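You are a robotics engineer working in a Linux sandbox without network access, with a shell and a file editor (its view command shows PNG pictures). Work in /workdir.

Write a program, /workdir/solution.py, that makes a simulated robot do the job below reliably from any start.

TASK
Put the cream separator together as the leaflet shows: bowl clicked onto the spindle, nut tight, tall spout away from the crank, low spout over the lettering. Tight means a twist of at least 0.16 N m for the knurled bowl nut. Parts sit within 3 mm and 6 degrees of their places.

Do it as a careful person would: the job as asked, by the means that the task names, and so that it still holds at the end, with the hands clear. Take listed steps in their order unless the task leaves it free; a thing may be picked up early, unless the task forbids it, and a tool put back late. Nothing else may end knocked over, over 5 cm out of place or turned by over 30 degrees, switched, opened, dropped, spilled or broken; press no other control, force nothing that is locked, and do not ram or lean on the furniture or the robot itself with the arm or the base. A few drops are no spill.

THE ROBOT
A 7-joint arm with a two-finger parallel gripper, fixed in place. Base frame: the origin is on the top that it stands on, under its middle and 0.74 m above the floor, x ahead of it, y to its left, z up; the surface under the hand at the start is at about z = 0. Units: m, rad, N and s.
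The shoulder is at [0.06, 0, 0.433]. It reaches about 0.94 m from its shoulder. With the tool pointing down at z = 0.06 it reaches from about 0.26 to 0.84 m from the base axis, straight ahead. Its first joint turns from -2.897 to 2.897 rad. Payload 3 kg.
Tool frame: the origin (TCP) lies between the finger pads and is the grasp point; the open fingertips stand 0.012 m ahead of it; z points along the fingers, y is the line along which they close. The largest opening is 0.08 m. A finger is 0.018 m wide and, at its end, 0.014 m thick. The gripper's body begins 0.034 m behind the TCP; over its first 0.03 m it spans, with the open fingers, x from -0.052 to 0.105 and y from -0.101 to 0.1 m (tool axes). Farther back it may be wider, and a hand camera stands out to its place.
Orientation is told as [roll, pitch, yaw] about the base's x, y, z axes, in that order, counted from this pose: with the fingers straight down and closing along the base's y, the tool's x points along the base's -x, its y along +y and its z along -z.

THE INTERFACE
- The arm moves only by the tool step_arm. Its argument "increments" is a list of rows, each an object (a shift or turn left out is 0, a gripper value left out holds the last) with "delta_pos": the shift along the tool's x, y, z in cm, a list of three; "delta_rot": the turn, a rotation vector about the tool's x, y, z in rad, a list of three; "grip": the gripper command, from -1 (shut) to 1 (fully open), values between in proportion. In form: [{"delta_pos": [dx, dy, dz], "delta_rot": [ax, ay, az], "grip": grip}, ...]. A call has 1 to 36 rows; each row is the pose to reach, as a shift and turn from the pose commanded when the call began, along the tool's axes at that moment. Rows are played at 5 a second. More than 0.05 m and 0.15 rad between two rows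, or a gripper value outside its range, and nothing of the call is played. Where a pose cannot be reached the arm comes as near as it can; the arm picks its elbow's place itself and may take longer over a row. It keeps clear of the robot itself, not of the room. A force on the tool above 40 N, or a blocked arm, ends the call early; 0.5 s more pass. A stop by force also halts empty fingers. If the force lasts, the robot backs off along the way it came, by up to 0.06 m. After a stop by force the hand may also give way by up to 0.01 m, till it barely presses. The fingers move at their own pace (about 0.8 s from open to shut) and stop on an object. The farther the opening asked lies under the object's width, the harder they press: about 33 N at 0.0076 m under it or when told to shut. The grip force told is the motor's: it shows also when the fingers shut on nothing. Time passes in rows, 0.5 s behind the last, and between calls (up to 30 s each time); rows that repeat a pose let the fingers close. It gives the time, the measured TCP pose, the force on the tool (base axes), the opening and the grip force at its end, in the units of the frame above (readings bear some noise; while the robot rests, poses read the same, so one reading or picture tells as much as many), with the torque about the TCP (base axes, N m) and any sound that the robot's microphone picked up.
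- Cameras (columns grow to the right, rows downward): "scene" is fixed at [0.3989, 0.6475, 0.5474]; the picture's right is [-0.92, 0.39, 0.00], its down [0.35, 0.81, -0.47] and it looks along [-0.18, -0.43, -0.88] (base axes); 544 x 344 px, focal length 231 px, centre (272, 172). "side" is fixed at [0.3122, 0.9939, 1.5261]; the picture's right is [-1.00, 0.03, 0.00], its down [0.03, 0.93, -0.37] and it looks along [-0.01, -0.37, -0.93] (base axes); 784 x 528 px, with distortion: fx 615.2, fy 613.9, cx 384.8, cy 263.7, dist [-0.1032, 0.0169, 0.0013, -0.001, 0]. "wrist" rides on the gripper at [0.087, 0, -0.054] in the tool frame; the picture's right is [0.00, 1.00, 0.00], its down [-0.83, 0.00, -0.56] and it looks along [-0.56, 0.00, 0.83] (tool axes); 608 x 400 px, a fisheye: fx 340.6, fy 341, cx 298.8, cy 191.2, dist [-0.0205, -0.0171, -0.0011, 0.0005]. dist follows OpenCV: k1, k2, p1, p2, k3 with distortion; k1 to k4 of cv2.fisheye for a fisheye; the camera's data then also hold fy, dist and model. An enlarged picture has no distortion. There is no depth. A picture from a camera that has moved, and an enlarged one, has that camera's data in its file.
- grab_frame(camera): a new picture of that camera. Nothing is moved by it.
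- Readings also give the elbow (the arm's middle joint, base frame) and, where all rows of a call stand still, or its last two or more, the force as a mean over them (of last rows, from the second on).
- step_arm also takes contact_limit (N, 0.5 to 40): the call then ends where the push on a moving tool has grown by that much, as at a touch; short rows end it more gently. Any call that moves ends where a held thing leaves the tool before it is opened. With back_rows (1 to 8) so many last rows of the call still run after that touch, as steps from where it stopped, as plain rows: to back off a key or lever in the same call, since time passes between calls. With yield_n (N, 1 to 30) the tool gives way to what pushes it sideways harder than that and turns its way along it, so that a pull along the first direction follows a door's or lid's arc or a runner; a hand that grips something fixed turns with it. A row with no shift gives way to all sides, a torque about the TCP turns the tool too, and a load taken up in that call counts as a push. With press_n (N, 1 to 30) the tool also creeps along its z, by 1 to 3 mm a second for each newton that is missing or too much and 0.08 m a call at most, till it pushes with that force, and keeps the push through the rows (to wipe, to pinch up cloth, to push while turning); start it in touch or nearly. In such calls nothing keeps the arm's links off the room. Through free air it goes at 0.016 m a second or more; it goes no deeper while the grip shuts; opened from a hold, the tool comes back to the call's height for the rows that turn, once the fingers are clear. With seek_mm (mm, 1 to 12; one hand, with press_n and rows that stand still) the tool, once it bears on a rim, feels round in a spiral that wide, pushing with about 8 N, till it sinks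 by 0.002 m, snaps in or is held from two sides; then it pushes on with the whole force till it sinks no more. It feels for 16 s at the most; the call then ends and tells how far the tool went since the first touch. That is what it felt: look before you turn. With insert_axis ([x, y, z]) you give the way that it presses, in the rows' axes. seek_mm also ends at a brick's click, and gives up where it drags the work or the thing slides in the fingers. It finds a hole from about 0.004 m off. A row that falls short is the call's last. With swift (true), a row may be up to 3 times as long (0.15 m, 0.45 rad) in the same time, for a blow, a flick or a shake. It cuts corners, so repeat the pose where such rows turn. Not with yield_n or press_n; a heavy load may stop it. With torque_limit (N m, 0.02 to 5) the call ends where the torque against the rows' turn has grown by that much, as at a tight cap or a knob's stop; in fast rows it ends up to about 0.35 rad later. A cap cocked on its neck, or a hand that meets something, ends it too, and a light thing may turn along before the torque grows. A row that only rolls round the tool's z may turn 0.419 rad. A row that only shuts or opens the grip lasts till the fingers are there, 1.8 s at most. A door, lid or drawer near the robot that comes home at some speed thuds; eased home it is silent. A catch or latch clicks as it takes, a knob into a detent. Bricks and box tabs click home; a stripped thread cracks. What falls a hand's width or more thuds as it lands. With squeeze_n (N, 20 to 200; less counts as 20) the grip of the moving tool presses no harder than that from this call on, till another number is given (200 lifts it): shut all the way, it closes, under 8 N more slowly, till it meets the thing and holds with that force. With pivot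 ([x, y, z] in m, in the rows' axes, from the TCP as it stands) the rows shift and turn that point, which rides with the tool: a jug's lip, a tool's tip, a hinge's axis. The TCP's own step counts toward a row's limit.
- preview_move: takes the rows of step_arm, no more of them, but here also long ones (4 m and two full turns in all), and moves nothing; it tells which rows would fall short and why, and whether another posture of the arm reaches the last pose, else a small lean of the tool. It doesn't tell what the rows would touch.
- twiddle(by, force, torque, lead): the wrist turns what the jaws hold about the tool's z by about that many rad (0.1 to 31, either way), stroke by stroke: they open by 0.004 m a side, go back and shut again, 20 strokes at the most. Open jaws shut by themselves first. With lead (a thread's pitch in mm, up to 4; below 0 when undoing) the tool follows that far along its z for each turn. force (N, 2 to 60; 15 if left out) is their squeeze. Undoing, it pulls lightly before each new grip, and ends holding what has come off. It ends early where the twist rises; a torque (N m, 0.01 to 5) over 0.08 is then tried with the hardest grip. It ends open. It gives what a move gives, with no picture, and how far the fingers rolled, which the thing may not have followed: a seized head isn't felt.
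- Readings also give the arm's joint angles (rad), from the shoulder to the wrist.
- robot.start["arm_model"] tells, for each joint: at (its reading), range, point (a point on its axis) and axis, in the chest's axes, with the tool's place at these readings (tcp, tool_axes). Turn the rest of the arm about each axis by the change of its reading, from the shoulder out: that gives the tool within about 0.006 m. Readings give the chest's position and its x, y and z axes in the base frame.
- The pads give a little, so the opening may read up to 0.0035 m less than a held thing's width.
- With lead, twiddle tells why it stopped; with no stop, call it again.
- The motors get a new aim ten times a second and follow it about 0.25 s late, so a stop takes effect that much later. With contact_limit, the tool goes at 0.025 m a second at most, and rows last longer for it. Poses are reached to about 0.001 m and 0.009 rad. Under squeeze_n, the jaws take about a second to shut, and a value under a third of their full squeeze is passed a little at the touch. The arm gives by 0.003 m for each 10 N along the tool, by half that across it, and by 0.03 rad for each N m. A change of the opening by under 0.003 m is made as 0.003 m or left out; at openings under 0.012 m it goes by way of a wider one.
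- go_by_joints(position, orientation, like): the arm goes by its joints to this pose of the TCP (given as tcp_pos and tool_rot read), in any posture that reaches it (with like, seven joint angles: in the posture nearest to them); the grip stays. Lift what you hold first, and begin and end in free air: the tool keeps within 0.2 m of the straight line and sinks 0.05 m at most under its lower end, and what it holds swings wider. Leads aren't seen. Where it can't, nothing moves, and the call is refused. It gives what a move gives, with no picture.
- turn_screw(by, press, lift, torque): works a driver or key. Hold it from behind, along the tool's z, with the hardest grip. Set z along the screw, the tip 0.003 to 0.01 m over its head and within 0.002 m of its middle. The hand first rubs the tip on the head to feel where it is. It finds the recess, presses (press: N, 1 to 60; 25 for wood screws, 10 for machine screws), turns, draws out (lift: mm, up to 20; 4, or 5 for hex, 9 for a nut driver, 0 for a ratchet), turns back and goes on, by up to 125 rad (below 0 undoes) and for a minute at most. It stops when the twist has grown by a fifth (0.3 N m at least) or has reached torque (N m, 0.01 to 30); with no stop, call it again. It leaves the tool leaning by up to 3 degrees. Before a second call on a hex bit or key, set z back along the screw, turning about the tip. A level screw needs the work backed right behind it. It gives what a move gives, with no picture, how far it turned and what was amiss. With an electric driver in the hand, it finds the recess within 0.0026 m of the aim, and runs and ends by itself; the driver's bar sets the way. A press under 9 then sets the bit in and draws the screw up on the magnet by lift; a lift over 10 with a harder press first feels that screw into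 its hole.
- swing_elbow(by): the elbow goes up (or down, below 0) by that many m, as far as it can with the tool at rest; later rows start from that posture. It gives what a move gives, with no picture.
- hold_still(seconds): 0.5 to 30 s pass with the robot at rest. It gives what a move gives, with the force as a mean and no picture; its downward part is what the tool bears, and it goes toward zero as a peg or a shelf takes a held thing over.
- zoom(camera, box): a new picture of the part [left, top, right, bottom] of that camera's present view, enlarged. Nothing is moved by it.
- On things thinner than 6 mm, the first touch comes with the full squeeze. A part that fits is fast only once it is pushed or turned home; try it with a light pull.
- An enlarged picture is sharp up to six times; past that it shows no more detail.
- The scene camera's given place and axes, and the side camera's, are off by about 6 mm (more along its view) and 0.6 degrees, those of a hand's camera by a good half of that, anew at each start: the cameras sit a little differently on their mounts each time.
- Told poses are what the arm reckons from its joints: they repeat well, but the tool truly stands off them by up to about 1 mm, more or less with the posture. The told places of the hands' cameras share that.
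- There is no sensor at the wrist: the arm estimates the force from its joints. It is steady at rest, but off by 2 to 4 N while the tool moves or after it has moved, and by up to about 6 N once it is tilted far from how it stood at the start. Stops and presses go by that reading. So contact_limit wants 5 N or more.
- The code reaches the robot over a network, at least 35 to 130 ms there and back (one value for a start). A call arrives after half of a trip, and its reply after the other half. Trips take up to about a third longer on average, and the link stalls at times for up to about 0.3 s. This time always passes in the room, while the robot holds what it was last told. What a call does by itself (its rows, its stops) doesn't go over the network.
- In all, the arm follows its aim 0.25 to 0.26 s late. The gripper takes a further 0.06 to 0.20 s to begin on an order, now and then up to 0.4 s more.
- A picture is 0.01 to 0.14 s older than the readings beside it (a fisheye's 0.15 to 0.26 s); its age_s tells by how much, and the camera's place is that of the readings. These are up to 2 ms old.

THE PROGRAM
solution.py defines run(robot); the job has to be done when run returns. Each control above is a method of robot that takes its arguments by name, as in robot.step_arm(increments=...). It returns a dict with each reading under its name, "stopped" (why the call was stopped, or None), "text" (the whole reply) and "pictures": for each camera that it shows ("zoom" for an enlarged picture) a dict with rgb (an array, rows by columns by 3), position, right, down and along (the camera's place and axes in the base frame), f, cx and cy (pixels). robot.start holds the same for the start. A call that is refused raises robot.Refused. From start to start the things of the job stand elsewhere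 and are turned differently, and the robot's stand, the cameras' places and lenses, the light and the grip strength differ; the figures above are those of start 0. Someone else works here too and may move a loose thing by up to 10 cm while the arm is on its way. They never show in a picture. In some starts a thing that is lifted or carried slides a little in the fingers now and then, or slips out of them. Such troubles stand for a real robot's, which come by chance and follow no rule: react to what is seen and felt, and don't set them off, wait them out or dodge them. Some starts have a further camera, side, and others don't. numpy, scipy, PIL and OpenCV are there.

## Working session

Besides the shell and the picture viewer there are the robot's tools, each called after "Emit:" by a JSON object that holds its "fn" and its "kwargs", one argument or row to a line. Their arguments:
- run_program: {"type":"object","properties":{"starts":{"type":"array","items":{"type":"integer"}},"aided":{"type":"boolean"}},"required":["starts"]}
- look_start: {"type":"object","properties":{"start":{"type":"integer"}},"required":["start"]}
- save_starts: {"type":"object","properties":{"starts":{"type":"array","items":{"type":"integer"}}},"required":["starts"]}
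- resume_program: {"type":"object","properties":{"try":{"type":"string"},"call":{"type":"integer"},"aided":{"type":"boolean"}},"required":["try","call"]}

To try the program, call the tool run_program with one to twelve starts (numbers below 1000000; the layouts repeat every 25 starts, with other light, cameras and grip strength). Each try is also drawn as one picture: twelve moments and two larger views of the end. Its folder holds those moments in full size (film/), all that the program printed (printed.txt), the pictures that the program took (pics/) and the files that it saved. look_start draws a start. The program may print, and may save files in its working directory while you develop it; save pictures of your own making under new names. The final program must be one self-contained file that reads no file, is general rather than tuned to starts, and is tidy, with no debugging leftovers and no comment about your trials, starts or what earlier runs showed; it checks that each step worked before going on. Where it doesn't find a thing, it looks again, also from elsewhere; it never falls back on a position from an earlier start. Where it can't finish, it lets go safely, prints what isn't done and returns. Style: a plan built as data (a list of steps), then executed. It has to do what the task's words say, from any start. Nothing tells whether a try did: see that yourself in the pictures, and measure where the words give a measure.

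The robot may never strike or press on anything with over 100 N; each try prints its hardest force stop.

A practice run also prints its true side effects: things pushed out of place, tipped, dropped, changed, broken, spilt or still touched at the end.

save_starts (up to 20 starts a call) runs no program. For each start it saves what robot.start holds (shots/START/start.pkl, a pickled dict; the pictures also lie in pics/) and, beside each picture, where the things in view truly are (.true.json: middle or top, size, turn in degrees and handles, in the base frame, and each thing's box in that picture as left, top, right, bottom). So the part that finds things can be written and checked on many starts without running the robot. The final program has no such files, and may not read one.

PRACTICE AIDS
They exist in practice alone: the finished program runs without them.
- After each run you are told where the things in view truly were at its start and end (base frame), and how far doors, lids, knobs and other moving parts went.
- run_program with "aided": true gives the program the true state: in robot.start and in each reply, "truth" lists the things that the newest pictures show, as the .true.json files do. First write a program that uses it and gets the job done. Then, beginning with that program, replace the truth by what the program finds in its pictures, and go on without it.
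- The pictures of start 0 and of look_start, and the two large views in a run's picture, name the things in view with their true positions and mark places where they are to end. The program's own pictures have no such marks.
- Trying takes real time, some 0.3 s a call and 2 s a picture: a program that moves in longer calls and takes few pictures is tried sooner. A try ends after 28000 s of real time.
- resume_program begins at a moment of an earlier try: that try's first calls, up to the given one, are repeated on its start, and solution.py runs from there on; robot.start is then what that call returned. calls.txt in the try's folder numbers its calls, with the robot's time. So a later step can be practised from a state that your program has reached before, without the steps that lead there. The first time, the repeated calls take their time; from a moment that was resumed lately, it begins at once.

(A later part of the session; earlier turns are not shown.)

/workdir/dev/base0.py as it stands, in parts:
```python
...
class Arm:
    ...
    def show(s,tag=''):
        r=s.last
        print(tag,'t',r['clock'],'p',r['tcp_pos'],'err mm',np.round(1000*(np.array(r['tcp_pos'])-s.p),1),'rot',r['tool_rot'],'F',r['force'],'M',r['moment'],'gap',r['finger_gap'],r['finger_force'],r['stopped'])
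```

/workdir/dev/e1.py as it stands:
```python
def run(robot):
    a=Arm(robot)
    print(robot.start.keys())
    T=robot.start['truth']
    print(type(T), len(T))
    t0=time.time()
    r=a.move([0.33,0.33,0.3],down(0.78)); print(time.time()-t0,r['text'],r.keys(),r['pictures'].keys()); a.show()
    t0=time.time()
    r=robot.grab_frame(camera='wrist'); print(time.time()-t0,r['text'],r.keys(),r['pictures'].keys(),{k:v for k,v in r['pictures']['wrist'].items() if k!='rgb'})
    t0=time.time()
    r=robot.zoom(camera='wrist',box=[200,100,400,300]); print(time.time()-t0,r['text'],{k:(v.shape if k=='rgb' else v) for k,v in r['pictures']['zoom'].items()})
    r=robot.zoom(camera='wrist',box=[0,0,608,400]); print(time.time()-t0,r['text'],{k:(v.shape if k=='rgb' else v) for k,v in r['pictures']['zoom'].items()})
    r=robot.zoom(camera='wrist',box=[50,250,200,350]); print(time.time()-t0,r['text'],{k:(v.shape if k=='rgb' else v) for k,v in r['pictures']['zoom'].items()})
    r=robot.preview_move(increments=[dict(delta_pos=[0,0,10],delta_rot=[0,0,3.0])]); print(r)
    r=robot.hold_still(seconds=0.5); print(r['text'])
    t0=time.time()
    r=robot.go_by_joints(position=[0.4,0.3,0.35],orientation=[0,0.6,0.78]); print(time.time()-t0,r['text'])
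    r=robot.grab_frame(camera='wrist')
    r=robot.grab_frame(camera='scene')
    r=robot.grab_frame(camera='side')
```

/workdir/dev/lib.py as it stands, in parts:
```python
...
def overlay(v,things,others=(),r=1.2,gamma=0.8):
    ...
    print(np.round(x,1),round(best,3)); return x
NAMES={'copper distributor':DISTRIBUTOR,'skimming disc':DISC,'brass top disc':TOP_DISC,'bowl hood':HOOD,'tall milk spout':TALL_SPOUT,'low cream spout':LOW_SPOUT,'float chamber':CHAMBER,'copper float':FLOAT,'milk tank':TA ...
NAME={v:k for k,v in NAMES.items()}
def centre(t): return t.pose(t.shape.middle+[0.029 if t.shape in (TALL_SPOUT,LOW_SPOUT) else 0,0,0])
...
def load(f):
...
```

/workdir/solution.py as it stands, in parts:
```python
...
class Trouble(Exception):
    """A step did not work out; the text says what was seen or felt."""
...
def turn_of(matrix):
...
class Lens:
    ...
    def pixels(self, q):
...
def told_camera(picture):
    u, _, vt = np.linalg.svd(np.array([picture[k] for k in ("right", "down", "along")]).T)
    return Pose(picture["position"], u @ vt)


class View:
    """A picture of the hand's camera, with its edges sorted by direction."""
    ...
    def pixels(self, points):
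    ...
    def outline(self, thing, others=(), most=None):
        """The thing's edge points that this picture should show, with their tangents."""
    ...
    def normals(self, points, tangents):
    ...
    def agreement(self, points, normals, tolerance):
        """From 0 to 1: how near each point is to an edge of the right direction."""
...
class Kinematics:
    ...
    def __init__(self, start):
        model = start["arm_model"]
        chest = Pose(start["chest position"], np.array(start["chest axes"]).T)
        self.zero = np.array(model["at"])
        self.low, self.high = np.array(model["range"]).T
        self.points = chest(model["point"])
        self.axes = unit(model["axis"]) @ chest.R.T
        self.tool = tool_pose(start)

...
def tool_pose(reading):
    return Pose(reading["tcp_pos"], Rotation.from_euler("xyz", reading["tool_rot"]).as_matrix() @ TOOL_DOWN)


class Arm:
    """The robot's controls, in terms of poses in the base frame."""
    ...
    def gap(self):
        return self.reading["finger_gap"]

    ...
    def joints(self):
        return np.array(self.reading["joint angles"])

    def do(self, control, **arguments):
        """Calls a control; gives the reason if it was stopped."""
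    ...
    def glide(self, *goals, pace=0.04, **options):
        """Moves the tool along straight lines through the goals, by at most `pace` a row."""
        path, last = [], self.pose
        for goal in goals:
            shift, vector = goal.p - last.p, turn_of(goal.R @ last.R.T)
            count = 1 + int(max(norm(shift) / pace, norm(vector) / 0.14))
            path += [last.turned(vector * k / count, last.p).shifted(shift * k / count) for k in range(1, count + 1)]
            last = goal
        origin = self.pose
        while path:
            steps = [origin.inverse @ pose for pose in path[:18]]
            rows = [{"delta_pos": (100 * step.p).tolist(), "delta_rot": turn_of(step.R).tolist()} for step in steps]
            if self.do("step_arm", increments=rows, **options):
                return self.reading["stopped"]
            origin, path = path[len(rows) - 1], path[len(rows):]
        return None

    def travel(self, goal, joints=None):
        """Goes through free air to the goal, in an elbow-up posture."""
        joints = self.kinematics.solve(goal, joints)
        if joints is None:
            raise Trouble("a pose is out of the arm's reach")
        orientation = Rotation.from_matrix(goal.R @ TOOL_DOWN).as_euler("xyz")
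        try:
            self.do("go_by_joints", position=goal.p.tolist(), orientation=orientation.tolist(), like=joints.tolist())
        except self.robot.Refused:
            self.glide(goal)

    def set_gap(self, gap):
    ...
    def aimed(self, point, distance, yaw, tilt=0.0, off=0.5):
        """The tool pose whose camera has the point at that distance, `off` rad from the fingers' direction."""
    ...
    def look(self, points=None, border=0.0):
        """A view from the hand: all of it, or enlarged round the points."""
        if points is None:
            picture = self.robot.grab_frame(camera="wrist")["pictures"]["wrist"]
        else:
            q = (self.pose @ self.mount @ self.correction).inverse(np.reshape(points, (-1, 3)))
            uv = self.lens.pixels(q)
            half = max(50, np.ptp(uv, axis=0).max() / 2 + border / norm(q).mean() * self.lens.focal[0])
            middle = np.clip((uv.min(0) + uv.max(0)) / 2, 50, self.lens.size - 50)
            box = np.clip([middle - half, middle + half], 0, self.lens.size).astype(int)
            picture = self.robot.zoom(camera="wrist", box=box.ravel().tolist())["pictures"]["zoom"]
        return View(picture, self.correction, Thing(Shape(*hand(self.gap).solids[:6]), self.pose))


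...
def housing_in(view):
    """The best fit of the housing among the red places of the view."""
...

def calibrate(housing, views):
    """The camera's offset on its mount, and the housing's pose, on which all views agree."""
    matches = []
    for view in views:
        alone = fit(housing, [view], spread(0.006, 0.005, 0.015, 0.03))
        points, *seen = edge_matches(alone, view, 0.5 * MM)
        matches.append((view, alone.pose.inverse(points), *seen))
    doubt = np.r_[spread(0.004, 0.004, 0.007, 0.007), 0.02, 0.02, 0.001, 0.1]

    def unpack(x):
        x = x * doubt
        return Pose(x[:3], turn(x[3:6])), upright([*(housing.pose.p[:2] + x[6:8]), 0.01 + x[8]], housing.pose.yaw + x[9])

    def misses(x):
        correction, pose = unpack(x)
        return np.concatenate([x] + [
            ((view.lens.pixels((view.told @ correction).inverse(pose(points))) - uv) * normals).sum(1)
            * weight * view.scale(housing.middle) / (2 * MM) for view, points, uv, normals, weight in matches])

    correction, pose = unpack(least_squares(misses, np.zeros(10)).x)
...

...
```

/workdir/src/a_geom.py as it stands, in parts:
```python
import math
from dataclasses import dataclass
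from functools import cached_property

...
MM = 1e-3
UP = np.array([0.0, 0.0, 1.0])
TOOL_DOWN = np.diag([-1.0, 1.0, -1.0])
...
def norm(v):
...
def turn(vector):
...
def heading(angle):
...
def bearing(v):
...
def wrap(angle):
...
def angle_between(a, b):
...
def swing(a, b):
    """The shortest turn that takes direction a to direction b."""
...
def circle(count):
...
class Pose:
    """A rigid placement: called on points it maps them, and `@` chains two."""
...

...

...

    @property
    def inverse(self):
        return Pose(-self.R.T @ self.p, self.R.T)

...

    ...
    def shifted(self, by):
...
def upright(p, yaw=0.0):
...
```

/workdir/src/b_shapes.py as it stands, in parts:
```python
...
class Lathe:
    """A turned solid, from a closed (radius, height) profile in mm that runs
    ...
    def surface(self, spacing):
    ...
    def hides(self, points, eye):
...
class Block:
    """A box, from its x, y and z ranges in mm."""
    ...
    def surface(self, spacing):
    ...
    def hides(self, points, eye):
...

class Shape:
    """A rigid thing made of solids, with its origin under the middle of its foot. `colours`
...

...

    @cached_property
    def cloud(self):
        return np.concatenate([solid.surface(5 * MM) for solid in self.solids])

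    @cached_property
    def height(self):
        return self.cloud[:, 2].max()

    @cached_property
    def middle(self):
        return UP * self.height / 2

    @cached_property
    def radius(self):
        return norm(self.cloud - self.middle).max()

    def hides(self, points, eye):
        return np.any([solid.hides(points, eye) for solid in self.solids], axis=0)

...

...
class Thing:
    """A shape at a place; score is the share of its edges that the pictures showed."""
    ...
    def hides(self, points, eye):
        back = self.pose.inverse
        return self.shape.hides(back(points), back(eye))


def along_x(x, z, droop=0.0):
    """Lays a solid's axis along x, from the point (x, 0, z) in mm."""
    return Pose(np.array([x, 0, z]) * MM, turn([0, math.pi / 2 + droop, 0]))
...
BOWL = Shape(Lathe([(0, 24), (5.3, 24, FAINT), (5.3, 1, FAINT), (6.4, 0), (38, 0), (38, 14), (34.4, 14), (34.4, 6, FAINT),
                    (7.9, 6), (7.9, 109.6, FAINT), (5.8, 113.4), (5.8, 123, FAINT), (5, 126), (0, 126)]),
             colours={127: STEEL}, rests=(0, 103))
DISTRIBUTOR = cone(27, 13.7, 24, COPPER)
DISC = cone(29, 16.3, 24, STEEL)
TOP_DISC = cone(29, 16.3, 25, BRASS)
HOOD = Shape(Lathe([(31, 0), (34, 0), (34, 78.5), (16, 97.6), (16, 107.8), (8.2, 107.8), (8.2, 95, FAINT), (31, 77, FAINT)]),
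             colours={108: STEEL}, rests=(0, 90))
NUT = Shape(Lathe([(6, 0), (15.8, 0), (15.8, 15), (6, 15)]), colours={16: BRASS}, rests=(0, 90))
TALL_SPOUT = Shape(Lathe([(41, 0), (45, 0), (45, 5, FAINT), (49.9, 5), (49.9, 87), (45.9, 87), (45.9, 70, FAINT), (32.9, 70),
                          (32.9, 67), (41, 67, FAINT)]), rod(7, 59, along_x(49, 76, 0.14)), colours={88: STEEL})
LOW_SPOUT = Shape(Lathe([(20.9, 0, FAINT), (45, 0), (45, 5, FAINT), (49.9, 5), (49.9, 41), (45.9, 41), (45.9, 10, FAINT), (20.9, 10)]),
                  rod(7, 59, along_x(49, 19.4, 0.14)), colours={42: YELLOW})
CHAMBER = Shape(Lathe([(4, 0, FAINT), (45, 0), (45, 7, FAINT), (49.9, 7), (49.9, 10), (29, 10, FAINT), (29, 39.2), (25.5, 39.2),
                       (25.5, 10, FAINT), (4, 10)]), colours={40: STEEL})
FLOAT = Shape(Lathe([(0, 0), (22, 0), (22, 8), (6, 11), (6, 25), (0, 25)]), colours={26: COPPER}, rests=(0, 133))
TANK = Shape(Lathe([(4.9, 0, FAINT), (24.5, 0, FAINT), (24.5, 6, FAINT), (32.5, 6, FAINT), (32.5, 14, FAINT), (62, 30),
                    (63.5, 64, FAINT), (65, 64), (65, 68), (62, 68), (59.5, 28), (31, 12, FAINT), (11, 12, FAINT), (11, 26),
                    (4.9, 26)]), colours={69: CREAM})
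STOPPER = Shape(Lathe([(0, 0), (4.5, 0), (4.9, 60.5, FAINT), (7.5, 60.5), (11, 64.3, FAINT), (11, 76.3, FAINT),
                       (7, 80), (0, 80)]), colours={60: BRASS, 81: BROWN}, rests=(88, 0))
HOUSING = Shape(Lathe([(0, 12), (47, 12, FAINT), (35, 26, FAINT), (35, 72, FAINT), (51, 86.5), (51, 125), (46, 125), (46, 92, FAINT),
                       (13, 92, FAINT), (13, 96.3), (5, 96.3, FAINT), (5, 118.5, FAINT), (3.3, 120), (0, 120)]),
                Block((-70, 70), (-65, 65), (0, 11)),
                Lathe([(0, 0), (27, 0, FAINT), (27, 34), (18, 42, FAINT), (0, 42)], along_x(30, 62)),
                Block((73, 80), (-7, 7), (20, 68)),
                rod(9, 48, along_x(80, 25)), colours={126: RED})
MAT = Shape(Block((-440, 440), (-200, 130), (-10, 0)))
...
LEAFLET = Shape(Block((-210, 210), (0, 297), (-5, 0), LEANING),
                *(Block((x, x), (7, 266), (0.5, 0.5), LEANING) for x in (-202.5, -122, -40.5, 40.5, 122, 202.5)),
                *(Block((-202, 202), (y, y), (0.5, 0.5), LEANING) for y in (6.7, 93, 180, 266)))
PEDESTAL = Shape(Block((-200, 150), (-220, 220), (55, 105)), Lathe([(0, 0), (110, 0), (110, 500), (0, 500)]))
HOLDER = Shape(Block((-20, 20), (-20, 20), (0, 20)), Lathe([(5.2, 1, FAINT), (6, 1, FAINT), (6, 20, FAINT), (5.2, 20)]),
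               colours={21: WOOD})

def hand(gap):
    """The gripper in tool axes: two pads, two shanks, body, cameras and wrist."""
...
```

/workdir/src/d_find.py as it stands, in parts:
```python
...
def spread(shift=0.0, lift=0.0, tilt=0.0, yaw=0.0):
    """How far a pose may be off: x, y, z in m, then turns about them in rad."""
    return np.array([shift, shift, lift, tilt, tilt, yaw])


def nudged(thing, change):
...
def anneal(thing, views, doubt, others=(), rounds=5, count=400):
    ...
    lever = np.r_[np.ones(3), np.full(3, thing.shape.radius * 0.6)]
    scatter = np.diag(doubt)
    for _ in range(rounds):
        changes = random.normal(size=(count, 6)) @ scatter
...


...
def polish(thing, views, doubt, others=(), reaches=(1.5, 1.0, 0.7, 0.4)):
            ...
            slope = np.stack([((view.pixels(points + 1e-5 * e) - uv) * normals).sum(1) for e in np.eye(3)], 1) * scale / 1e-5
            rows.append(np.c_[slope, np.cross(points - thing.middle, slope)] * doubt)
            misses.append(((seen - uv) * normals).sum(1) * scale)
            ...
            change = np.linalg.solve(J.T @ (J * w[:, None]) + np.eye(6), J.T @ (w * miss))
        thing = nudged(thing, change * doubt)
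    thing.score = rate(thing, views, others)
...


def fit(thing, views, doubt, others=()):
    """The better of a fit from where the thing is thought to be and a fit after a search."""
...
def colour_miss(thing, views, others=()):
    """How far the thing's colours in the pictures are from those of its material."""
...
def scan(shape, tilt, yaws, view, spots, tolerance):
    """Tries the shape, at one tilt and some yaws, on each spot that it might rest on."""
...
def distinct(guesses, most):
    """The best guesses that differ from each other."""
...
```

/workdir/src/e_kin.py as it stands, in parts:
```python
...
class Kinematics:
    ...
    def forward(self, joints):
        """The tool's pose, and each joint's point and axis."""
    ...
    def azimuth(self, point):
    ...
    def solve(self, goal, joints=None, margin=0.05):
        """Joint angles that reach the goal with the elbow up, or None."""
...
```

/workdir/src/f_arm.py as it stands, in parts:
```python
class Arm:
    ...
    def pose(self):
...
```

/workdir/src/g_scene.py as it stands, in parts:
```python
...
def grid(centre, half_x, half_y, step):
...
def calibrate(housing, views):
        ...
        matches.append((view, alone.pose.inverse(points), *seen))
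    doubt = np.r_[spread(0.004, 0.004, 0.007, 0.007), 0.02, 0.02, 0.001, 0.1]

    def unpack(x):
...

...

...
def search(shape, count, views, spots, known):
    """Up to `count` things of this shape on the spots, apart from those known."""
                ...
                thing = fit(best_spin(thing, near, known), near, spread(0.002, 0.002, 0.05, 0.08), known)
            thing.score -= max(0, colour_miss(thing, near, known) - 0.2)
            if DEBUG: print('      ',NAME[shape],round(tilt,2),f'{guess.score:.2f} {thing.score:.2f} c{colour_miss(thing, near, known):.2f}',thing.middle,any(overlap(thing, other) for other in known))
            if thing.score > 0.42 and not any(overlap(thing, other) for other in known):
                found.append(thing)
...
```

```bash
cd /workdir; python3 - <<'E'
s=open('src/d_find.py').read()
s=s.replace('''    return np.array([shift, shift, lift, tilt, tilt, yaw])
''','''    return np.diag([shift, shift, lift, tilt, tilt, yaw])
''')
s=s.replace("    scatter = np.diag(doubt)\n","    scatter = doubt\n")
s=s.replace("np.cross(points - thing.middle, slope)] * doubt)","np.cross(points - thing.middle, slope)] @ doubt.T)")
s=s.replace("nudged(thing, change * doubt)","nudged(thing, change @ doubt)")
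open('src/d_find.py','w').write(s)
s=open('src/b_shapes.py').read()
s=s.replace('''class Shape:''','''class Drilled(Block):
    """A box with a hole down its middle."""

    def distance(self, points):
        return np.maximum(super().distance(points), 6 * MM - norm(self.pose.inverse(points)[..., :2]))


class Shape:''')
s=s.replace('''        return np.concatenate([solid.surface(5 * MM) for solid in self.solids])
''','''        points = np.concatenate([solid.surface(5 * MM) for solid in self.solids])
        return points[self.distance(points) < MM / 2]
''')
s=s.replace("HOLDER = Shape(Block(","HOLDER = Shape(Drilled(")
s=s.replace('''    @property
    def cloud(self):
        return self.pose(self.shape.cloud)''','''    @cached_property
    def cloud(self):
        return self.pose(self.shape.cloud)''')
s=s.replace('''        return self.shape.hides(back(points), back(eye))
''','''        return self.shape.hides(back(points), back(eye))

    def at(self, pose):
        return Thing(self.shape, pose, self.score)
''')
s=s.replace("def hand(gap):","@lru_cache(maxsize=64)\ndef hand(gap):")
s=s.replace("Lathe([(0, 0), (110, 0), (110, 500), (0, 500)]))","\n                 Lathe([(0, 0), (100, 0), (100, 300), (0, 300)], Pose([0.05, 0, 0.1])))")
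open('src/b_shapes.py','w').write(s)
s=open('src/a_geom.py').read()
s=s.replace("import cached_property","import cached_property, lru_cache").replace("import math\n","import itertools\nimport math\n")
open('src/a_geom.py','w').write(s)
s=open('src/g_scene.py').read()
s=s.replace("np.r_[spread(0.004, 0.004, 0.007, 0.007), 0.02, 0.02, 0.001, 0.1]","np.r_[[0.004] * 3, [0.007] * 3, 0.02, 0.02, 0.001, 0.1]")
s=s.replace('''            thing.score -= max(0, colour_miss(thing, near, known) - 0.2)
''','''            thing.score -= max(0, colour_miss(thing, near, known) - 0.2) + (0.15 if thing.pose.tilt > 2 else 0)
''')
s=re.sub(r"            if DEBUG.*\n","",s) if (re:=__import__('re')) else s
s=s.replace("thing.score > 0.42 and","thing.score > 0.38 and")
s+='''

class Scene:
    """What is known of the things on the table."""

    def __init__(self, housing):
        self.mat = Thing(MAT, housing.pose)
        self.fixtures = [Thing(PEDESTAL, Pose())]
        self.stack = [housing]
        self.loose = []

    def things(self, *without):
        return [thing for thing in self.fixtures + self.stack + self.loose if thing not in without]

    def spots(self, centre, half_x, half_y, step=0.003):
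        """Places round the centre where something could rest, on the mat or the table."""
        spots = grid(Pose([*centre[:2], self.mat.pose.p[2]], self.mat.pose.R), half_x, half_y, step)
        spots[self.mat.distance(spots) > MM, 2] -= 0.01
        return spots

    def height(self, points):
        """How far the lowest of the points is above the mat or the table."""
        return min(self.mat.distance(points).min(), points[:, 2].min() - self.mat.pose.p[2] + 0.01)


def room(thing, others, shifts=((0, 0, 0),)):
    """The least distance between the thing, moved by each of the shifts, and the others."""
    reach = thing.shape.radius + 0.04
    clouds = [other.cloud - shift for other in others for shift in np.array(shifts)
              if norm(other.middle - shift - thing.middle) < reach + other.shape.radius]
    points = thing.pose.inverse(np.concatenate(clouds + [np.zeros((0, 3))]))
    low, high = thing.shape.bounds
    points = points[((points > low - 0.04) & (points < high + 0.04)).all(1)]
    return thing.shape.distance(points).min(initial=0.04)
'''
open('src/g_scene.py','w').write(s)
s=open('src/b_shapes.py').read()
s=s.replace('''    @cached_property
    def height(self):
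        return self.cloud[:, 2].max()

    @cached_property
    def middle(self):
        return UP * self.height / 2

    @cached_property
    def radius(self):
        return norm(self.cloud - self.middle).max()
''','''    @cached_property
    def sketch(self):
        """Fewer points than the cloud, but with all corners."""
        return np.concatenate([solid.surface(12 * MM) for solid in self.solids])

    @cached_property
    def bounds(self):
        return self.sketch.min(0), self.sketch.max(0)

    @cached_property
    def middle(self):
        return UP * sum(self.bounds) / 2

    @cached_property
    def radius(self):
        return norm(self.sketch - self.middle).max()
''')
open('src/b_shapes.py','w').write(s)
E
cat > src/h_plan.py <<'E'


# ---------------------------------------------------------------- the plan

@dataclass(frozen=True)
class Grip:
    """Where the pads bear on a part, in mm: at `height` on its axis, or on a wall `out` from it."""
    height: float
    width: float
    depths: tuple = (0,)     # how far ahead of the TCP that place may lie
    lean: float = 0.0        # the most that the fingers may lean from the part's axis, in degrees
    out: float = 0.0
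    play: float = 8.0        # room left for each pad on the way in

    @property
    def opening(self):
        return min(80, self.width + 2 * self.play) * MM

    @property
    def release(self):
        return (self.width + 6) * MM


@dataclass(frozen=True)
class Step:
    """One picture of the leaflet: a part, what it is centred on, and its foot's height (mm) above the mat."""
    name: str
    shape: Shape
    grip: Grip
    onto: Shape
    seat: float
    entry: float             # its foot's height where it first meets the others
    slide: float = 0.0       # how far above its seat it may be let go
    yaw: float = None        # degrees from the crank, for a spout
    finish: str = None


COLLAR = Grip(20.5, 26, (8.3,), lean=15)
PLAN = [
    Step("bowl bottom", BOWL, Grip(92, 15.8, (0,), lean=60, play=10), HOUSING, 96.5, 125, finish="click"),
    Step("distributor", DISTRIBUTOR, Grip(19, 26, (7,), lean=15), BOWL, 102.5, 222.5, slide=75),
    *(Step(f"disc {k + 1}", DISC, COLLAR, BOWL, 111 + 8.5 * k, 222.5, slide=70) for k in range(6)),
    Step("top disc", TOP_DISC, COLLAR, BOWL, 162, 222.5, slide=30),
    Step("hood", HOOD, Grip(102.8, 32, (7.3, 3), lean=45), BOWL, 102.5, 222.5, slide=10),
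    Step("nut", NUT, Grip(8, 31, (6,)), BOWL, 210.3, 222.5, finish="tighten"),
    Step("tall spout", TALL_SPOUT, Grip(80, 4, (5,), lean=15, out=47.9), HOUSING, 120, 226, yaw=180),
    Step("low spout", LOW_SPOUT, Grip(33, 4, (4,), lean=15, out=47.9), TALL_SPOUT, 202.5, 226, yaw=-90),
    Step("float chamber", CHAMBER, Grip(29, 58, (3,), lean=15), LOW_SPOUT, 236.5, 244),
    Step("float", FLOAT, Grip(19, 12, (6,), lean=15), CHAMBER, 247, 276, slide=8),
    Step("tank", TANK, Grip(60, 4, (4,), lean=15, out=62.5), CHAMBER, 270, 276),
    Step("stopper", STOPPER, Grip(70, 22, (2, 6, 9), lean=60, play=6), TANK, 282, 296, slide=8),
]
E
cat > src/i_grasp.py <<'E'


# ---------------------------------------------------------------- choosing how to hold

COLUMN = UP * np.r_[0, 0.008, 0.018, np.arange(0.03, 0.36, 0.03)][:, None]
STEEPEST = math.radians(62)


def squared_up(thing):
    """A round thing's pose spun so that its x axis lies the way it leans."""
    if not thing.shape.round:
        return thing
    axis = thing.pose.axis
    return thing.at(Pose(thing.pose.p, turn(UP * bearing(axis)) @ turn([0, thing.pose.tilt, 0])))


def holds(grip):
    """Tool poses in the part's axes, each with a cost for being less than ideal."""
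    leans = np.radians(np.arange(-grip.lean, grip.lean + 1, 15))
    for spin, lean, depth, side in itertools.product(circle(24), leans, grip.depths, (1, -1) if grip.out else (0,)):
        place = turn(UP * spin) @ [0, side * grip.out, grip.height]
        R = turn(UP * spin) @ turn([0, lean, 0]) @ TOOL_DOWN
        yield Pose((place - depth * R[:, 2]) * MM, R), 3 * abs(lean) + 0.3 * grip.depths.index(depth)


def crowding(clearance):
    return (max(0, 0.014 - clearance) / 0.004) ** 2 if clearance > 1.5 * MM else np.inf


def cheapest(options, cost_of):
    """The least (cost, result) among the options, each a (least possible cost, ...) tuple."""
    best = np.inf, None
    for least, *option in sorted(options, key=lambda option: option[0]):
        if least >= best[0]:
            break
        cost, result = cost_of(*option, best[0] - least)
        if least + cost < best[0]:
            best = least + cost, result
    return best


class Planner:
    """Finds tool poses that the arm can reach and that keep the hand clear."""

    def __init__(self, kinematics, scene):
        self.kinematics, self.scene = kinematics, scene

    def awkwardness(self, tool):
        """A quick guess at how much the wrist is strained."""
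        outward = heading(self.kinematics.azimuth(tool.p))
        level = swing(tool.axis, -UP) @ tool.R @ TOOL_DOWN
        roll = abs(wrap(bearing(level[:, 0]) - bearing(outward) - math.pi / 4))
        return 0.1 * roll + 3 * max(0, roll - 2.2) + 1.5 * angle_between(tool.axis, -UP) ** 2

    def strain(self, tool, others):
        """The cost of the arm's posture, there and a little above."""
        joints = self.kinematics.solve(tool)
        if joints is None or self.kinematics.solve(tool.shifted(UP * 0.1), joints) is None:
            return np.inf
        points = self.kinematics.forward(joints)[1]
        forearm = np.linspace(points[3], points[5], 6)
        if min(other.distance(forearm).min() for other in others) < 0.085:
            return np.inf
        margin = np.minimum(joints - self.kinematics.low, self.kinematics.high - joints)[[4, 5, 6]].min()
        return 8 * max(0, 0.4 - margin) + 2 * abs(joints[2]) + 3 * max(0, 0.25 - joints[5])

    def pick_cost(self, part, grip, hold, limit):
        tool = part.pose @ hold
        gripper, others = Thing(hand(grip.opening), tool), self.scene.things(part)
        if self.scene.height(tool(gripper.shape.sketch)) < MM or room(gripper, [part], COLUMN[:7]) < MM:
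            return np.inf
        cost = crowding(room(gripper, others, COLUMN))
        return cost + self.strain(tool, others) if cost < limit else np.inf

    def place(self, part, step, hold, seat):
        """The cost of the best way to set a part so held on the seat, and the part's pose at release."""
        others = self.scene.things(part)

        def cost_of(pose, limit):
            for rise in np.arange(0, step.slide + 1, 4) * MM:
                tool = (pose @ hold).shifted(UP * rise)
                gripper = Thing(hand(step.grip.release), tool)
                clearance = room(gripper, others, COLUMN[:8])
                if clearance > (3 * MM if rise < (step.slide - 4) * MM else 1.5 * MM):
                    cost = crowding(clearance + 0.004) + 20 * rise
                    return cost + (self.strain(tool, others) if cost < limit else 0), pose.shifted(UP * rise)
            return np.inf, None

        poses = [seat @ upright([0, 0, 0], yaw) for yaw in (circle(12) if step.yaw is None else [0])]
        return cheapest([(self.awkwardness(pose @ hold), pose) for pose in poses], cost_of)

    def grasp(self, part, step, seat):
        """The best tool pose, in the part's axes, for taking the part to the seat."""
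        placings = {}

        def cost_of(hold, limit):
            cost = self.pick_cost(part, step.grip, hold, limit)
            if cost >= limit:
                return np.inf, None
            alike = (*np.round([hold.p[2], *hold.R[2], norm(hold.p[:2])], 4), step.yaw and round(hold.yaw + bearing(hold.p) / 7, 3))
            if alike not in placings:
                placings[alike] = self.place(part, step, hold, seat)[0]
            return cost + placings[alike], hold

        options = [(cost + self.awkwardness(part.pose @ hold), hold) for hold, cost in holds(step.grip)
                   if angle_between((part.pose @ hold).axis, -UP) < STEEPEST]
        return cheapest(options, cost_of)
E
cat > tmp/t.py <<'E'
exec(open('dev/lib.py').read())
ims=[]
for s in sys.argv[1:]:
    D=load(f'data/s{s}.pkl'); H=D['housing']; V=D['views']; sc=Scene(H); t0=time.time()
    spots=sc.spots(H.pose([0,0.04,0]),0.6,0.28)
    for shape,n in [(TANK,1),(CHAMBER,1),(LOW_SPOUT,1),(TALL_SPOUT,1),(DISC,6),(TOP_DISC,1),(DISTRIBUTOR,1),(FLOAT,1),(HOLDER,1),(HOOD,1),(BOWL,1),(NUT,1),(STOPPER,1)]:
        sc.loose+=search(shape,n,V,spots,[H]+sc.loose)
    first=unpack(D['first'],Pose(*D['corr']))
    sp=sc.spots(H.pose([0.38,0.22,0]),0.16,0.12,0.006); sp[:,2]=0
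    G=distinct([g for v in [first] for g in scan(LEAFLET,0,H.pose.yaw+np.arange(-0.5,0.5,0.04),v,sp,0.004)],4)
    F=[fit(g,[first]+V[3:],spread(0.006,0.004,0.02,0.04)) for g in G]; L=max(F,key=lambda t:t.score)
    print(s,len(sc.loose),[(round(g.score,2),round(f.score,2)) for g,f in zip(G,F)],H.pose.inverse(L.pose.p),wrap(L.pose.yaw-H.pose.yaw),L.pose.tilt,time.time()-t0)
    cv2.imwrite(f'tmp/l{s}.png',np.vstack([overlay(first,[L],r=0.8),overlay(V[4],[L],r=0.8)[:400]]))
    pickle.dump([(NAME[t.shape],t.pose.p,t.pose.R,t.score) for t in sc.loose+[L]],open(f'data/found{s}.pkl','wb'))
E
export OMP_NUM_THREADS=1; python3 tmp/t.py 0 1 2 3 4 > tmp/o1 & python3 tmp/t.py 6 7 8 9 14 > tmp/o2; wait; cat tmp/o1 tmp/o2| sed 's/np.float..//g'; python3 mont.py tmp/a.png 5 380 tmp/l{0,1,2,3,4,6,7,8,9,14}.png
```

```text
0 18 [((0.5), (0.45)), ((0.46), (0.27)), ((0.45), (0.58)), ((0.45), (0.25))] [ 0.353  0.203 -0.002] 0.029510379073679704 0.05461609572560897 54.048662424087524
1 18 [((0.33), (0.34)), ((0.28), (0.48)), ((0.28), (0.1)), ((0.28), (0.31))] [0.369 0.129 0.003] 0.0025067322087615196 0.024530053424702013 59.62693667411804
2 18 [((0.7), (0.51)), ((0.7), (0.59)), ((0.61), (0.72)), ((0.59), (0.34))] [ 0.362  0.21  -0.003] -0.04086082766731547 0.05482660808756717 50.69571852684021Traceback (most recent call last):
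  File "/workdir/tmp/t.py", line 11, in <module>
    F=[fit(g,[first]+V[3:],spread(0.006,0.004,0.02,0.04)) for g in G]; L=max(F,key=lambda t:t.score)
                                                                         ~~~^^^^^^^^^^^^^^^^^^^^^^^^
ValueError: max() iterable argument is empty
Traceback (most recent call last):
  File "/workdir/tmp/t.py", line 11, in <module>
    F=[fit(g,[first]+V[3:],spread(0.006,0.004,0.02,0.04)) for g in G]; L=max(F,key=lambda t:t.score)
                                                                         ~~~^^^^^^^^^^^^^^^^^^^^^^^^
ValueError: max() iterable argument is empty
[ WARN:0@0.054] global loadsave.cpp:275 findDecoder imread_('tmp/l3.png'): can't open/read file: check file path/integrity
[ WARN:0@0.054] global loadsave.cpp:275 findDecoder imread_('tmp/l4.png'): can't open/read file: check file path/integrity
[ WARN:0@0.054] global loadsave.cpp:275 findDecoder imread_('tmp/l6.png'): can't open/read file: check file path/integrity
[ WARN:0@0.054] global loadsave.cpp:275 findDecoder imread_('tmp/l7.png'): can't open/read file: check file path/integrity
[ WARN:0@0.054] global loadsave.cpp:275 findDecoder imread_('tmp/l8.png'): can't open/read file: check file path/integrity
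[ WARN:0@0.054] global loadsave.cpp:275 findDecoder imread_('tmp/l9.png'): can't open/read file: check file path/integrity
[ WARN:0@0.054] global loadsave.cpp:275 findDecoder imread_('tmp/l14.png'): can't open/read file: check file path/integrity
Traceback (most recent call last):
  File "/workdir/mont.py", line 14, in <module>
    mont(sys.argv[4:],sys.argv[1],int(sys.argv[2]),int(sys.argv[3]) or None)
    ~~~~^^^^^^^^^^^^^^^^^^^^^^^^^^^^^^^^^^^^^^^^^^^^^^^^^^^^^^^^^^^^^^^^^^^^
  File "/workdir/mont.py", line 4, in mont
    if w: ims=[cv2.resize(i,(w,int(i.shape[0]*w/i.shape[1])),interpolation=cv2.INTER_AREA if w<i.shape[1] else cv2.INTER_CUBIC) for i in ims]
                                   ^^^^^^^
AttributeError: 'NoneType' object has no attribute 'shape'
```

View /workdir/tmp/a.png

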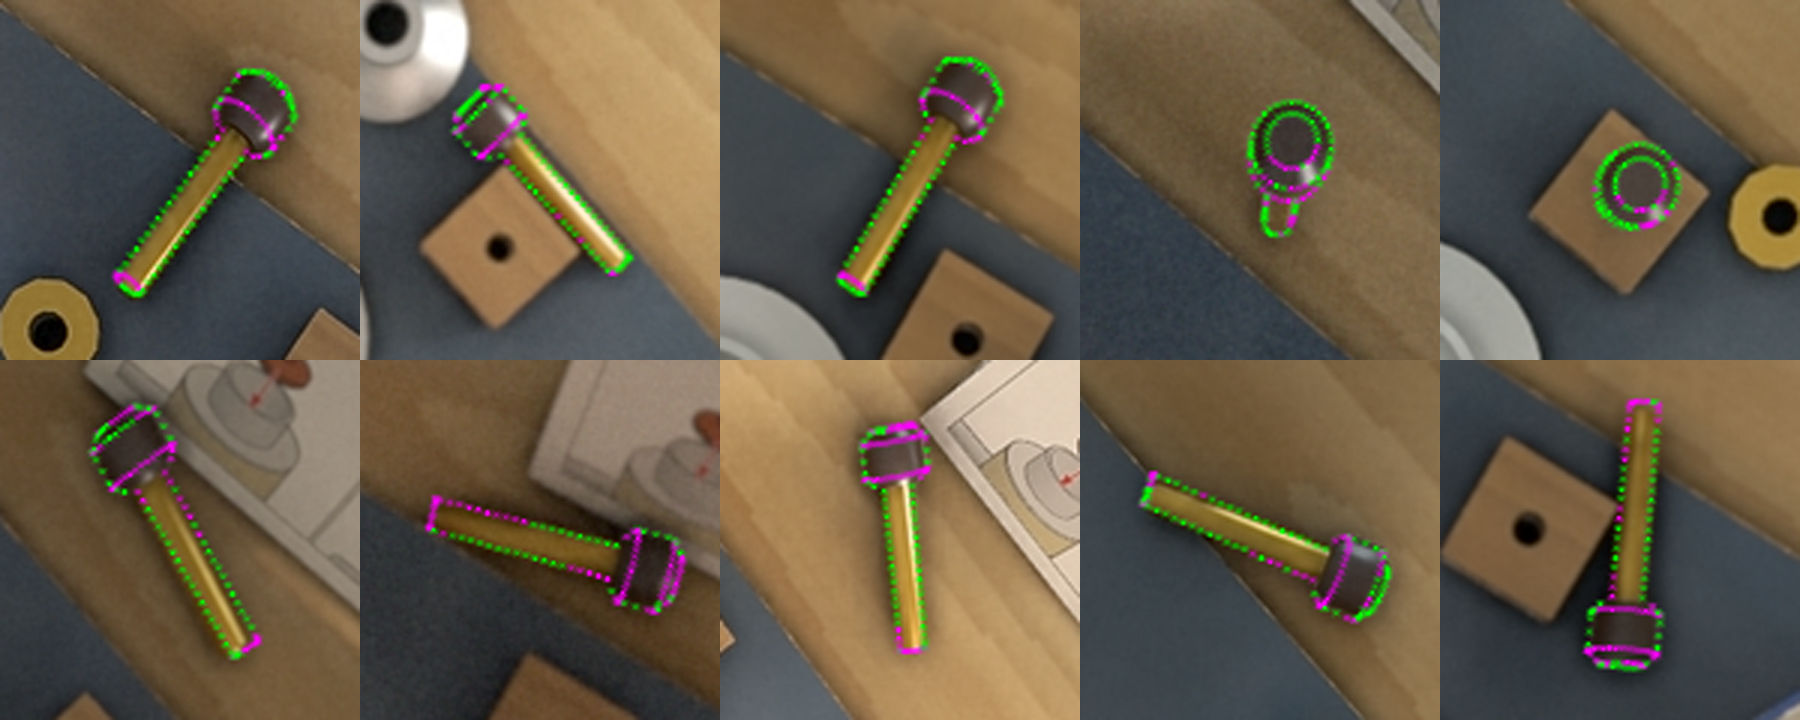

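```bash
cd /workdir; python3 - <<'E'
exec(open('dev/lib.py').read())
for s in (0,2):
    n,p,R,sc=pickle.load(open(f'data/found{s}.pkl','rb'))[-1]; print(math.degrees(math.asin(R[2,1])),R[2,0])
E
cat > src/j_job.py <<'E'


# ---------------------------------------------------------------- doing it

class Job:
    def __init__(self, robot):
        self.arm = Arm(robot)
        self.kinematics = self.arm.kinematics
        self.scene = self.planner = None
        self.held = None                     # the part in the hand, placed in tool axes

    # ----- getting about

    def move(self, goal):
        """Up, across and down again, no higher than needed to pass everything."""
        arm, others = self.arm, self.scene.things()
        start, joints = arm.pose, self.kinematics.solve(goal)
        if joints is None:
            raise Trouble("a pose is out of the arm's reach")
        load = [Thing(hand(round(arm.gap, 2)), Pose())] + ([self.held] if self.held else [])
        for height in np.arange(min(start.p[2], goal.p[2]), 0.65, 0.03):
            ends = [self.kinematics.solve(pose.shifted(UP * max(0, height - pose.p[2])), near)
                    for pose, near in ((start, arm.joints), (goal, joints))]
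            if ends[0] is None or ends[1] is None:
                continue
            path = [self.kinematics.forward(q)[0] for q in np.linspace(*ends, 2 + int(abs(ends[1] - ends[0]).max() / 0.1))]
            if all(self.scene.height((pose @ thing.pose)(thing.shape.sketch)) > 0.02
                   and room(thing.at(pose @ thing.pose), others) > 0.02 for pose in path for thing in load):
                break
        else:
            raise Trouble("no clear way for the hand")
        if arm.glide(*path, goal):
            raise Trouble(f"stopped on the way: {arm.reading['stopped']}")
        if not self.settle(goal):
            arm.glide(arm.pose.shifted(UP * max(0, 0.42 - arm.pose.p[2])))
            arm.travel(goal.shifted(UP * max(0, 0.42 - goal.p[2])))
            if arm.glide(goal) or not self.settle(goal):
                raise Trouble("the arm falls short of a pose")

    def settle(self, goal):
        """Takes up what is left between the tool and the goal; says whether it got there."""
        for _ in range(3):
            miss = norm(goal.p - self.arm.pose.p) + 0.1 * norm(turn_of(goal.R @ self.arm.pose.R.T))
            if miss < 0.002 or miss > 0.03:
                break
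            self.arm.glide(goal)
        return miss < 0.004

    def view_over(self, point, half, height=0.52):
        """A view down on the table round the point."""
        azimuth = self.kinematics.azimuth(point)
        slant = math.atan2(max(0.03, norm(point[:2]) - 0.52), height)
        self.arm.travel(self.arm.aimed(point, height / math.cos(slant), azimuth, 0.47 - slant, 0.47))
        return self.arm.look(point, half) if half else self.arm.look()

    # ----- looking

    def find_housing(self):
        """Finds the housing, and from several sides of it the true seat of the camera."""
        arm, first = self.arm, self.kinematics.azimuth(self.arm.pose.p)
        arm.set_gap(0.08)
        for azimuth in first + np.array([0, -0.5, 0.5, -1, 1]):
            housing = housing_in(self.view_over(0.5 * heading(azimuth), None, 0.6))
            if housing and housing.score > 0.55:
                break
        else:
            raise Trouble("the housing is not to be seen")
        views = []
        for distance, yaw, tilt, off in ((0.34, -1.5, 0.55, 0.45), (0.35, -1.2, 0, 0.6), (0.31, 0, 0.3, 0.3), (0.48, 0.3, 0, 0.35),
                                         (0.35, 1.5, 0, 0.6), (0.33, 1.5, 0.55, 0.7), (0.32, 3.1, -0.1, 0.4)):
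            pose = arm.aimed(housing.middle, distance, self.kinematics.azimuth(housing.middle) + yaw, tilt, off)
            if self.kinematics.solve(pose) is not None:
                arm.travel(pose)
                views.append(arm.look(housing.cloud, 0.015))
        doubt = spread(0.006, 0.005, 0.015, 0.03)
        housing = max((housing.at(upright(housing.pose.p, housing.pose.yaw + yaw)) for yaw in circle(4)),
                      key=lambda turned: sum(fit(turned, [view], doubt).score for view in views[::2]))
        arm.correction, housing = calibrate(housing, views)
        self.scene = Scene(housing)
        self.planner = Planner(self.kinematics, self.scene)

    def survey(self, steps):
        """Finds the leaflet and the loose parts."""
        scene, frame = self.scene, self.scene.mat.pose
        wide = self.view_over(frame([0.36, 0.26, 0.05]), None, 0.5)
        views = [self.view_over(frame([x, 0.02, 0]), 0.27) for x in (0.44, 0.22, 0, -0.22, -0.44)]
        spots = scene.spots(frame([0.38, 0.22, 0]), 0.2, 0.12, 0.006) * [1, 1, 0]
        guesses = distinct(scan(LEAFLET, 0, frame.yaw + np.arange(-0.5, 0.5, 0.04), wide, spots, 0.004), 5)
        scene.fixtures.append(max((fit(guess, [wide, *views[:2]], spread(0.006, 0.003, 0.01, 0.04)) for guess in guesses),
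                                  key=lambda thing: thing.score))
        spots = scene.spots(frame([0, 0.04, 0]), 0.6, 0.28)
        wanted = [step.shape for step in steps] + [HOLDER]
        for shape in (TANK, CHAMBER, LOW_SPOUT, TALL_SPOUT, DISC, TOP_DISC, DISTRIBUTOR, FLOAT, HOLDER, HOOD, BOWL, NUT, STOPPER):
            scene.loose += search(shape, wanted.count(shape), views, spots, scene.stack + scene.loose)

    def inspect(self, part):
        """The part as seen from where the hand is now."""
        view = self.arm.look(part.cloud, 0.015)
        return fit(part, [view], spread(0.004, 0.003, 0.06, 0.05), self.scene.things(part))

    def in_hand(self, view):
        """Measures how the part sits between the pads."""
        tool = self.arm.pose
        part = self.held.at(tool @ self.held.pose)
        slips = [np.r_[size * axis, 0, 0, 0] for size, axis in zip((0.002, 0.0005, 0.002), tool.R.T)]
        twists = [size * np.r_[np.cross(axis, part.middle - tool.p), axis] for size, axis in zip((0.02, 0.08, 0.03), tool.R.T)]
        part = fit(part, [view], np.array(slips + twists), self.scene.stack)
        self.held = part.at(tool.inverse @ part.pose)
        return part

    # ----- handling

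    def seat(self, step):
        housing = self.scene.stack[0].pose
        base = next(thing for thing in self.scene.stack if thing.shape is step.onto).pose
        height = housing.p[2] + step.seat * MM
        return upright([*base(UP * (housing.p[2] + step.entry * MM - base.p[2]))[:2], height], housing.yaw + math.radians(step.yaw or 0))

    def pick(self, step, part):
        arm, scene, grip = self.arm, self.scene, step.grip
        part = self.update(part, squared_up(part))
        cost, hold = self.planner.grasp(part, step, self.seat(step))
        if hold is None:
            raise Trouble("no way to take hold of it")
        tool = part.pose @ hold
        hover = UP * (part.cloud[:, 2].max() + 0.045 - tool.p[2])
        arm.set_gap(grip.opening)
        self.move(tool.shifted(hover))
        seen = self.inspect(part)
        if seen.score < 0.4:
            raise Trouble("it is not where it was")
        spin = (seen.pose.inverse @ part.pose).yaw if part.shape.round else 0
        part = self.update(part, seen.at(seen.pose @ upright([0, 0, 0], spin)))
        tool = part.pose @ hold
        arm.glide(tool.shifted(UP * 0.02))
        if arm.glide(tool, contact_limit=8):
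            raise Trouble("the fingers met something")
        self.settle(tool)
        self.held = part.at(arm.pose.inverse @ part.pose)
        arm.set_gap(0)
        scene.loose.remove(part)
        arm.glide(arm.pose.shifted(UP * 0.04))

    def update(self, old, new):
        self.scene.loose[self.scene.loose.index(old)] = new
        return new

    def place(self, step):
        arm, scene = self.arm, self.scene
        self.in_hand(arm.look((arm.pose @ self.held.pose)(self.held.shape.sketch), 0.012))
        seat = self.seat(step)
        cost, goal = self.planner.place(self.held, step, self.held.pose.inverse, seat)
        if goal is None:
            raise Trouble("no way to set it in its place")
        above = goal.shifted(UP * (seat.p[2] + (step.entry - step.seat + 8) * MM - goal.p[2]))
        self.move(above.shifted(UP * 0.02) @ self.held.pose.inverse)
        arm.glide(above @ self.held.pose.inverse)
        self.in_hand(arm.look((arm.pose @ self.held.pose)(self.held.shape.sketch), 0.02))
        arm.glide(above @ self.held.pose.inverse)
        push = 0 if goal.p[2] > seat.p[2] + MM else 0.004
        arm.glide(goal.shifted(-UP * push) @ self.held.pose.inverse, contact_limit=6)
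        if step.finish == "click":
            arm.glide(arm.pose.shifted(-UP * 0.014), contact_limit=30)
        if step.finish == "tighten":
            for _ in range(3):
                arm.do("twiddle", by=25, force=20, torque=0.25, lead=2)
        arm.set_gap(step.grip.release)
        part, self.held = self.held.at(goal.shifted(seat.p - goal.p)), None
        arm.glide(arm.pose.shifted(UP * 0.05))
        arm.set_gap(0.07)
        view = arm.look(part.cloud, 0.02)
        scene.stack.append(fit(part, [view], spread(0.001, 0.004, 0.01, 0.03), scene.stack))

    def fit_part(self, step):
        part = min((thing for thing in self.scene.loose if thing.shape is step.shape), key=lambda t: -t.score)
        self.pick(step, part)
        self.place(step)


def run(robot):
    job = Job(robot)
    job.find_housing()
    job.survey(PLAN)
    for step in PLAN:
        job.fit_part(step)
E
cat > dev/hooks.py <<'E'


# ======== development hooks (never part of the final file)
import pickle, time, os, traceback
np.set_printoptions(precision=3, suppress=True, linewidth=200)
NAME = {v: k for k, v in list(globals().items()) if isinstance(v, Shape)}
TRUE = {'copper distributor':DISTRIBUTOR,'skimming disc':DISC,'brass top disc':TOP_DISC,'bowl hood':HOOD,'tall milk spout':TALL_SPOUT,'low cream spout':LOW_SPOUT,'float chamber':CHAMBER,'copper float':FLOAT,'milk tank':TANK,'tank stopper':STOPPER,'bowl bottom':BOWL}
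LOG = dict(calls=0, views=[], truth=None, t0=time.time(), job=None)
def f1(v): return '[' + ' '.join(f'{x:.1f}' for x in v) + ']'
def desc(t):
    if t is None: return 'None'
    F = LOG['job'].scene.mat.pose if LOG['job'].scene else Pose()
    s = f"{NAME.get(t.shape)} {f1(F.inverse(t.pose.p)*1000)} tilt {math.degrees(t.pose.tilt):.1f} yaw {math.degrees(wrap(t.pose.yaw-F.yaw)):.0f} s{t.score:.2f}"
    c = t.pose(t.shape.middle + [0.029 if t.shape in (TALL_SPOUT, LOW_SPOUT) else 0, 0, 0])
    xs = [x for x in LOG['truth'] or [] if TRUE.get(x['name']) is t.shape]
    if xs:
        x = min(xs, key=lambda x: norm(c - x['centre'])); s += f" err {f1((c - x['centre'])*1000)} true tilt {x['tilt']}"
    return s
class Proxy:
    def __init__(s, robot): s.r = robot; s.start = robot.start; s.Refused = robot.Refused
    def __getattr__(s, name):
        def call(**kw):
            LOG['calls'] += 1
            r = getattr(s.r, name)(**kw)
            if r.get('truth') is not None: LOG['truth'] = r['truth']
            if name not in ('zoom', 'grab_frame', 'preview_move'):
                F = LOG['job'].scene.mat.pose if LOG['job'] and LOG['job'].scene else Pose()
                opt = {k: v for k, v in kw.items() if k not in ('increments', 'position', 'orientation', 'like')}
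                extra = [l for l in r['text'].split('\n') if l.split(':')[0] not in ('clock','tcp_pos','tool_rot','force','moment','finger_gap','finger_force','joint angles','elbow','chest position','chest axes',"joints allow a turn about the tool's z of")]
                print(f"    #{LOG['calls']} {name[:4]}{len(kw.get('increments', ''))} {opt or ''} t{r['clock']} p{f1(F.inverse(r['tcp_pos'])*1000)} F{f1(r['force'])} g{r['finger_gap']*1000:.1f}/{r['finger_force']:.0f} {' '.join(extra)}")
            return r
        return call
_vi = View.__init__
def _init(self, picture, corr, grip):
    _vi(self, picture, corr, grip); self.rgb = picture['rgb']; self.call = LOG['calls']
    small = {k: v for k, v in picture.items() if k != 'rgb'}; small['png'] = cv2.imencode('.png', picture['rgb'])[1]
    LOG['views'].append(dict(call=LOG['calls'], pic=small, corr=(corr.p, corr.R), tool=(grip.pose.p, grip.pose.R), gap=LOG['job'].arm.gap, truth=LOG['truth'])); self.rec = LOG['views'][-1]
View.__init__ = _init
def draw(v, t, others=()):
    im = (255*(v.rgb[..., ::-1]/255.)**0.8).astype(np.uint8).copy(); P, T = v.outline(t, others)
    if len(P):
        for u, s in zip(v.pixels(P), v.agreement(P, v.normals(P, T), 0.35*MM)): cv2.circle(im, (int(u[0]*8), int(u[1]*8)), 9, (0,255,0) if s > 0.5 else (255,0,255), -1, cv2.LINE_AA, 3)
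    cv2.putText(im, f"{v.call} {NAME.get(t.shape)} {t.score:.2f}", (4, 20), 0, 0.7, (0,255,255), 2)
    cv2.imwrite(f"o{v.call:03d}_{NAME.get(t.shape)}.jpg", im)
pk = lambda t: t and (NAME[t.shape], t.pose.p, t.pose.R, t.score)
up = lambda t: t and Thing(globals()[t[0]], Pose(t[1], t[2]), t[3])
_fit = fit
def fit(thing, views, doubt, others=()):
    t = _fit(thing, views, doubt, others); who = traceback.extract_stack(limit=2)[0].name
    if who not in ('search', '<genexpr>', 'calibrate', '<lambda>'):
        print(f"  {who}@{views[-1].call}: {desc(t)} moved {f1((t.middle-thing.middle)*1000)}"); draw(views[-1], t, others)
        views[-1].rec.setdefault('fits', []).append(dict(who=who, prior=pk(thing), result=pk(t), doubt=doubt, others=[pk(o) for o in others]))
    return t
def traced(cls, name, show):
    old = getattr(cls, name)
    def new(self, *a, **k):
        t0 = time.time(); r = old(self, *a, **k); print(f"  {name} ({time.time()-t0:.1f}s): {show(self, r, *a)}"); return r
    setattr(cls, name, new)
traced(Job, 'find_housing', lambda j, r: f"{j.scene.mat.pose.p} {j.scene.mat.pose.yaw:.3f} corr {f1(j.arm.correction.p*1000)} {f1(turn_of(j.arm.correction.R)*1000)}")
traced(Job, 'survey', lambda j, r, *a: '\n     ' + '\n     '.join(desc(t) for t in j.scene.fixtures[1:] + j.scene.loose))
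traced(Planner, 'grasp', lambda p, r, part, *a: f"cost {r[0]:.1f} " + (f"lean {math.degrees(angle_between(r[1].axis, -UP)):.0f} tool tilt {math.degrees(angle_between((part.pose@r[1]).axis, -UP)):.0f}" if r[1] else ''))
def state(j):
    s = j.scene
    return dict(calls=LOG['calls'], corr=(j.arm.correction.p, j.arm.correction.R), fixtures=[pk(t) for t in s.fixtures], stack=[pk(t) for t in s.stack], loose=[pk(t) for t in s.loose], mat=pk(s.mat), start=LOG['start'])
STATES = {}
_ji = Job.__init__
def _jinit(self, robot): LOG['job'] = self; _ji(self, robot)
Job.__init__ = _jinit
_fp = Job.fit_part
def _fit_part(self, step):
    k = PLAN.index(step); STATES[k] = state(self)
    print(f"== {k} {step.name} after call {LOG['calls']} real {time.time()-LOG['t0']:.0f}s")
    if k >= STOP: raise SystemExit
    return _fp(self, step)
Job.fit_part = _fit_part
_run = run
def run(robot):
    robot = Proxy(robot); LOG['truth'] = robot.start.get('truth')
    try:
        if RESUME:
            S = pickle.load(open(f'/workdir/runs/{RESUME[0]}/states.pkl', 'rb'))[RESUME[1]]; now = robot.start
            robot.start = LOG['start'] = S['start']; job = Job(robot); LOG['calls'] = S['calls']
            job.arm.reading = now; job.arm.correction = Pose(*S['corr'])
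            job.scene = s = Scene(up(S['mat'])); job.planner = Planner(job.kinematics, s)
            s.fixtures, s.stack, s.loose = ([up(t) for t in S[k]] for k in ('fixtures', 'stack', 'loose'))
            if 'hack' in globals(): hack(job)
            for step in PLAN[RESUME[1]:]: job.fit_part(step)
        else:
            LOG['start'] = {k: v for k, v in robot.start.items() if k != 'truth'}; _run(robot)
    except SystemExit: pass
    except Exception: print(traceback.format_exc()[-900:])
    finally:
        pickle.dump(STATES, open('states.pkl', 'wb')); pickle.dump(LOG['views'], open('views.pkl', 'wb'))
        print('\n' * 60 + f"done real {time.time()-LOG['t0']:.0f}s")
E
cat > mk.sh <<'E'
#!/bin/bash
# mk.sh STOP [RUN STEP] : dev build; prints the call number to resume at
cd /workdir; (cat src/*.py dev/hooks.py; echo "STOP=$1"; if [ -n "$2" ]; then echo "RESUME=('$2',$3)"; else echo "RESUME=None"; fi; [ -n "$HACK" ] && cat $HACK) > solution.py
python3 -c "import ast;ast.parse(open('solution.py').read())"
[ -n "$2" ] && grep "^== $3 " runs/$2/printed.txt; true
E
chmod +x mk.sh; ./mk.sh 2
```

```text
-2.5920023287076237 0.030574238670431613
-1.8783916674781154 -0.04391506308770246
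```

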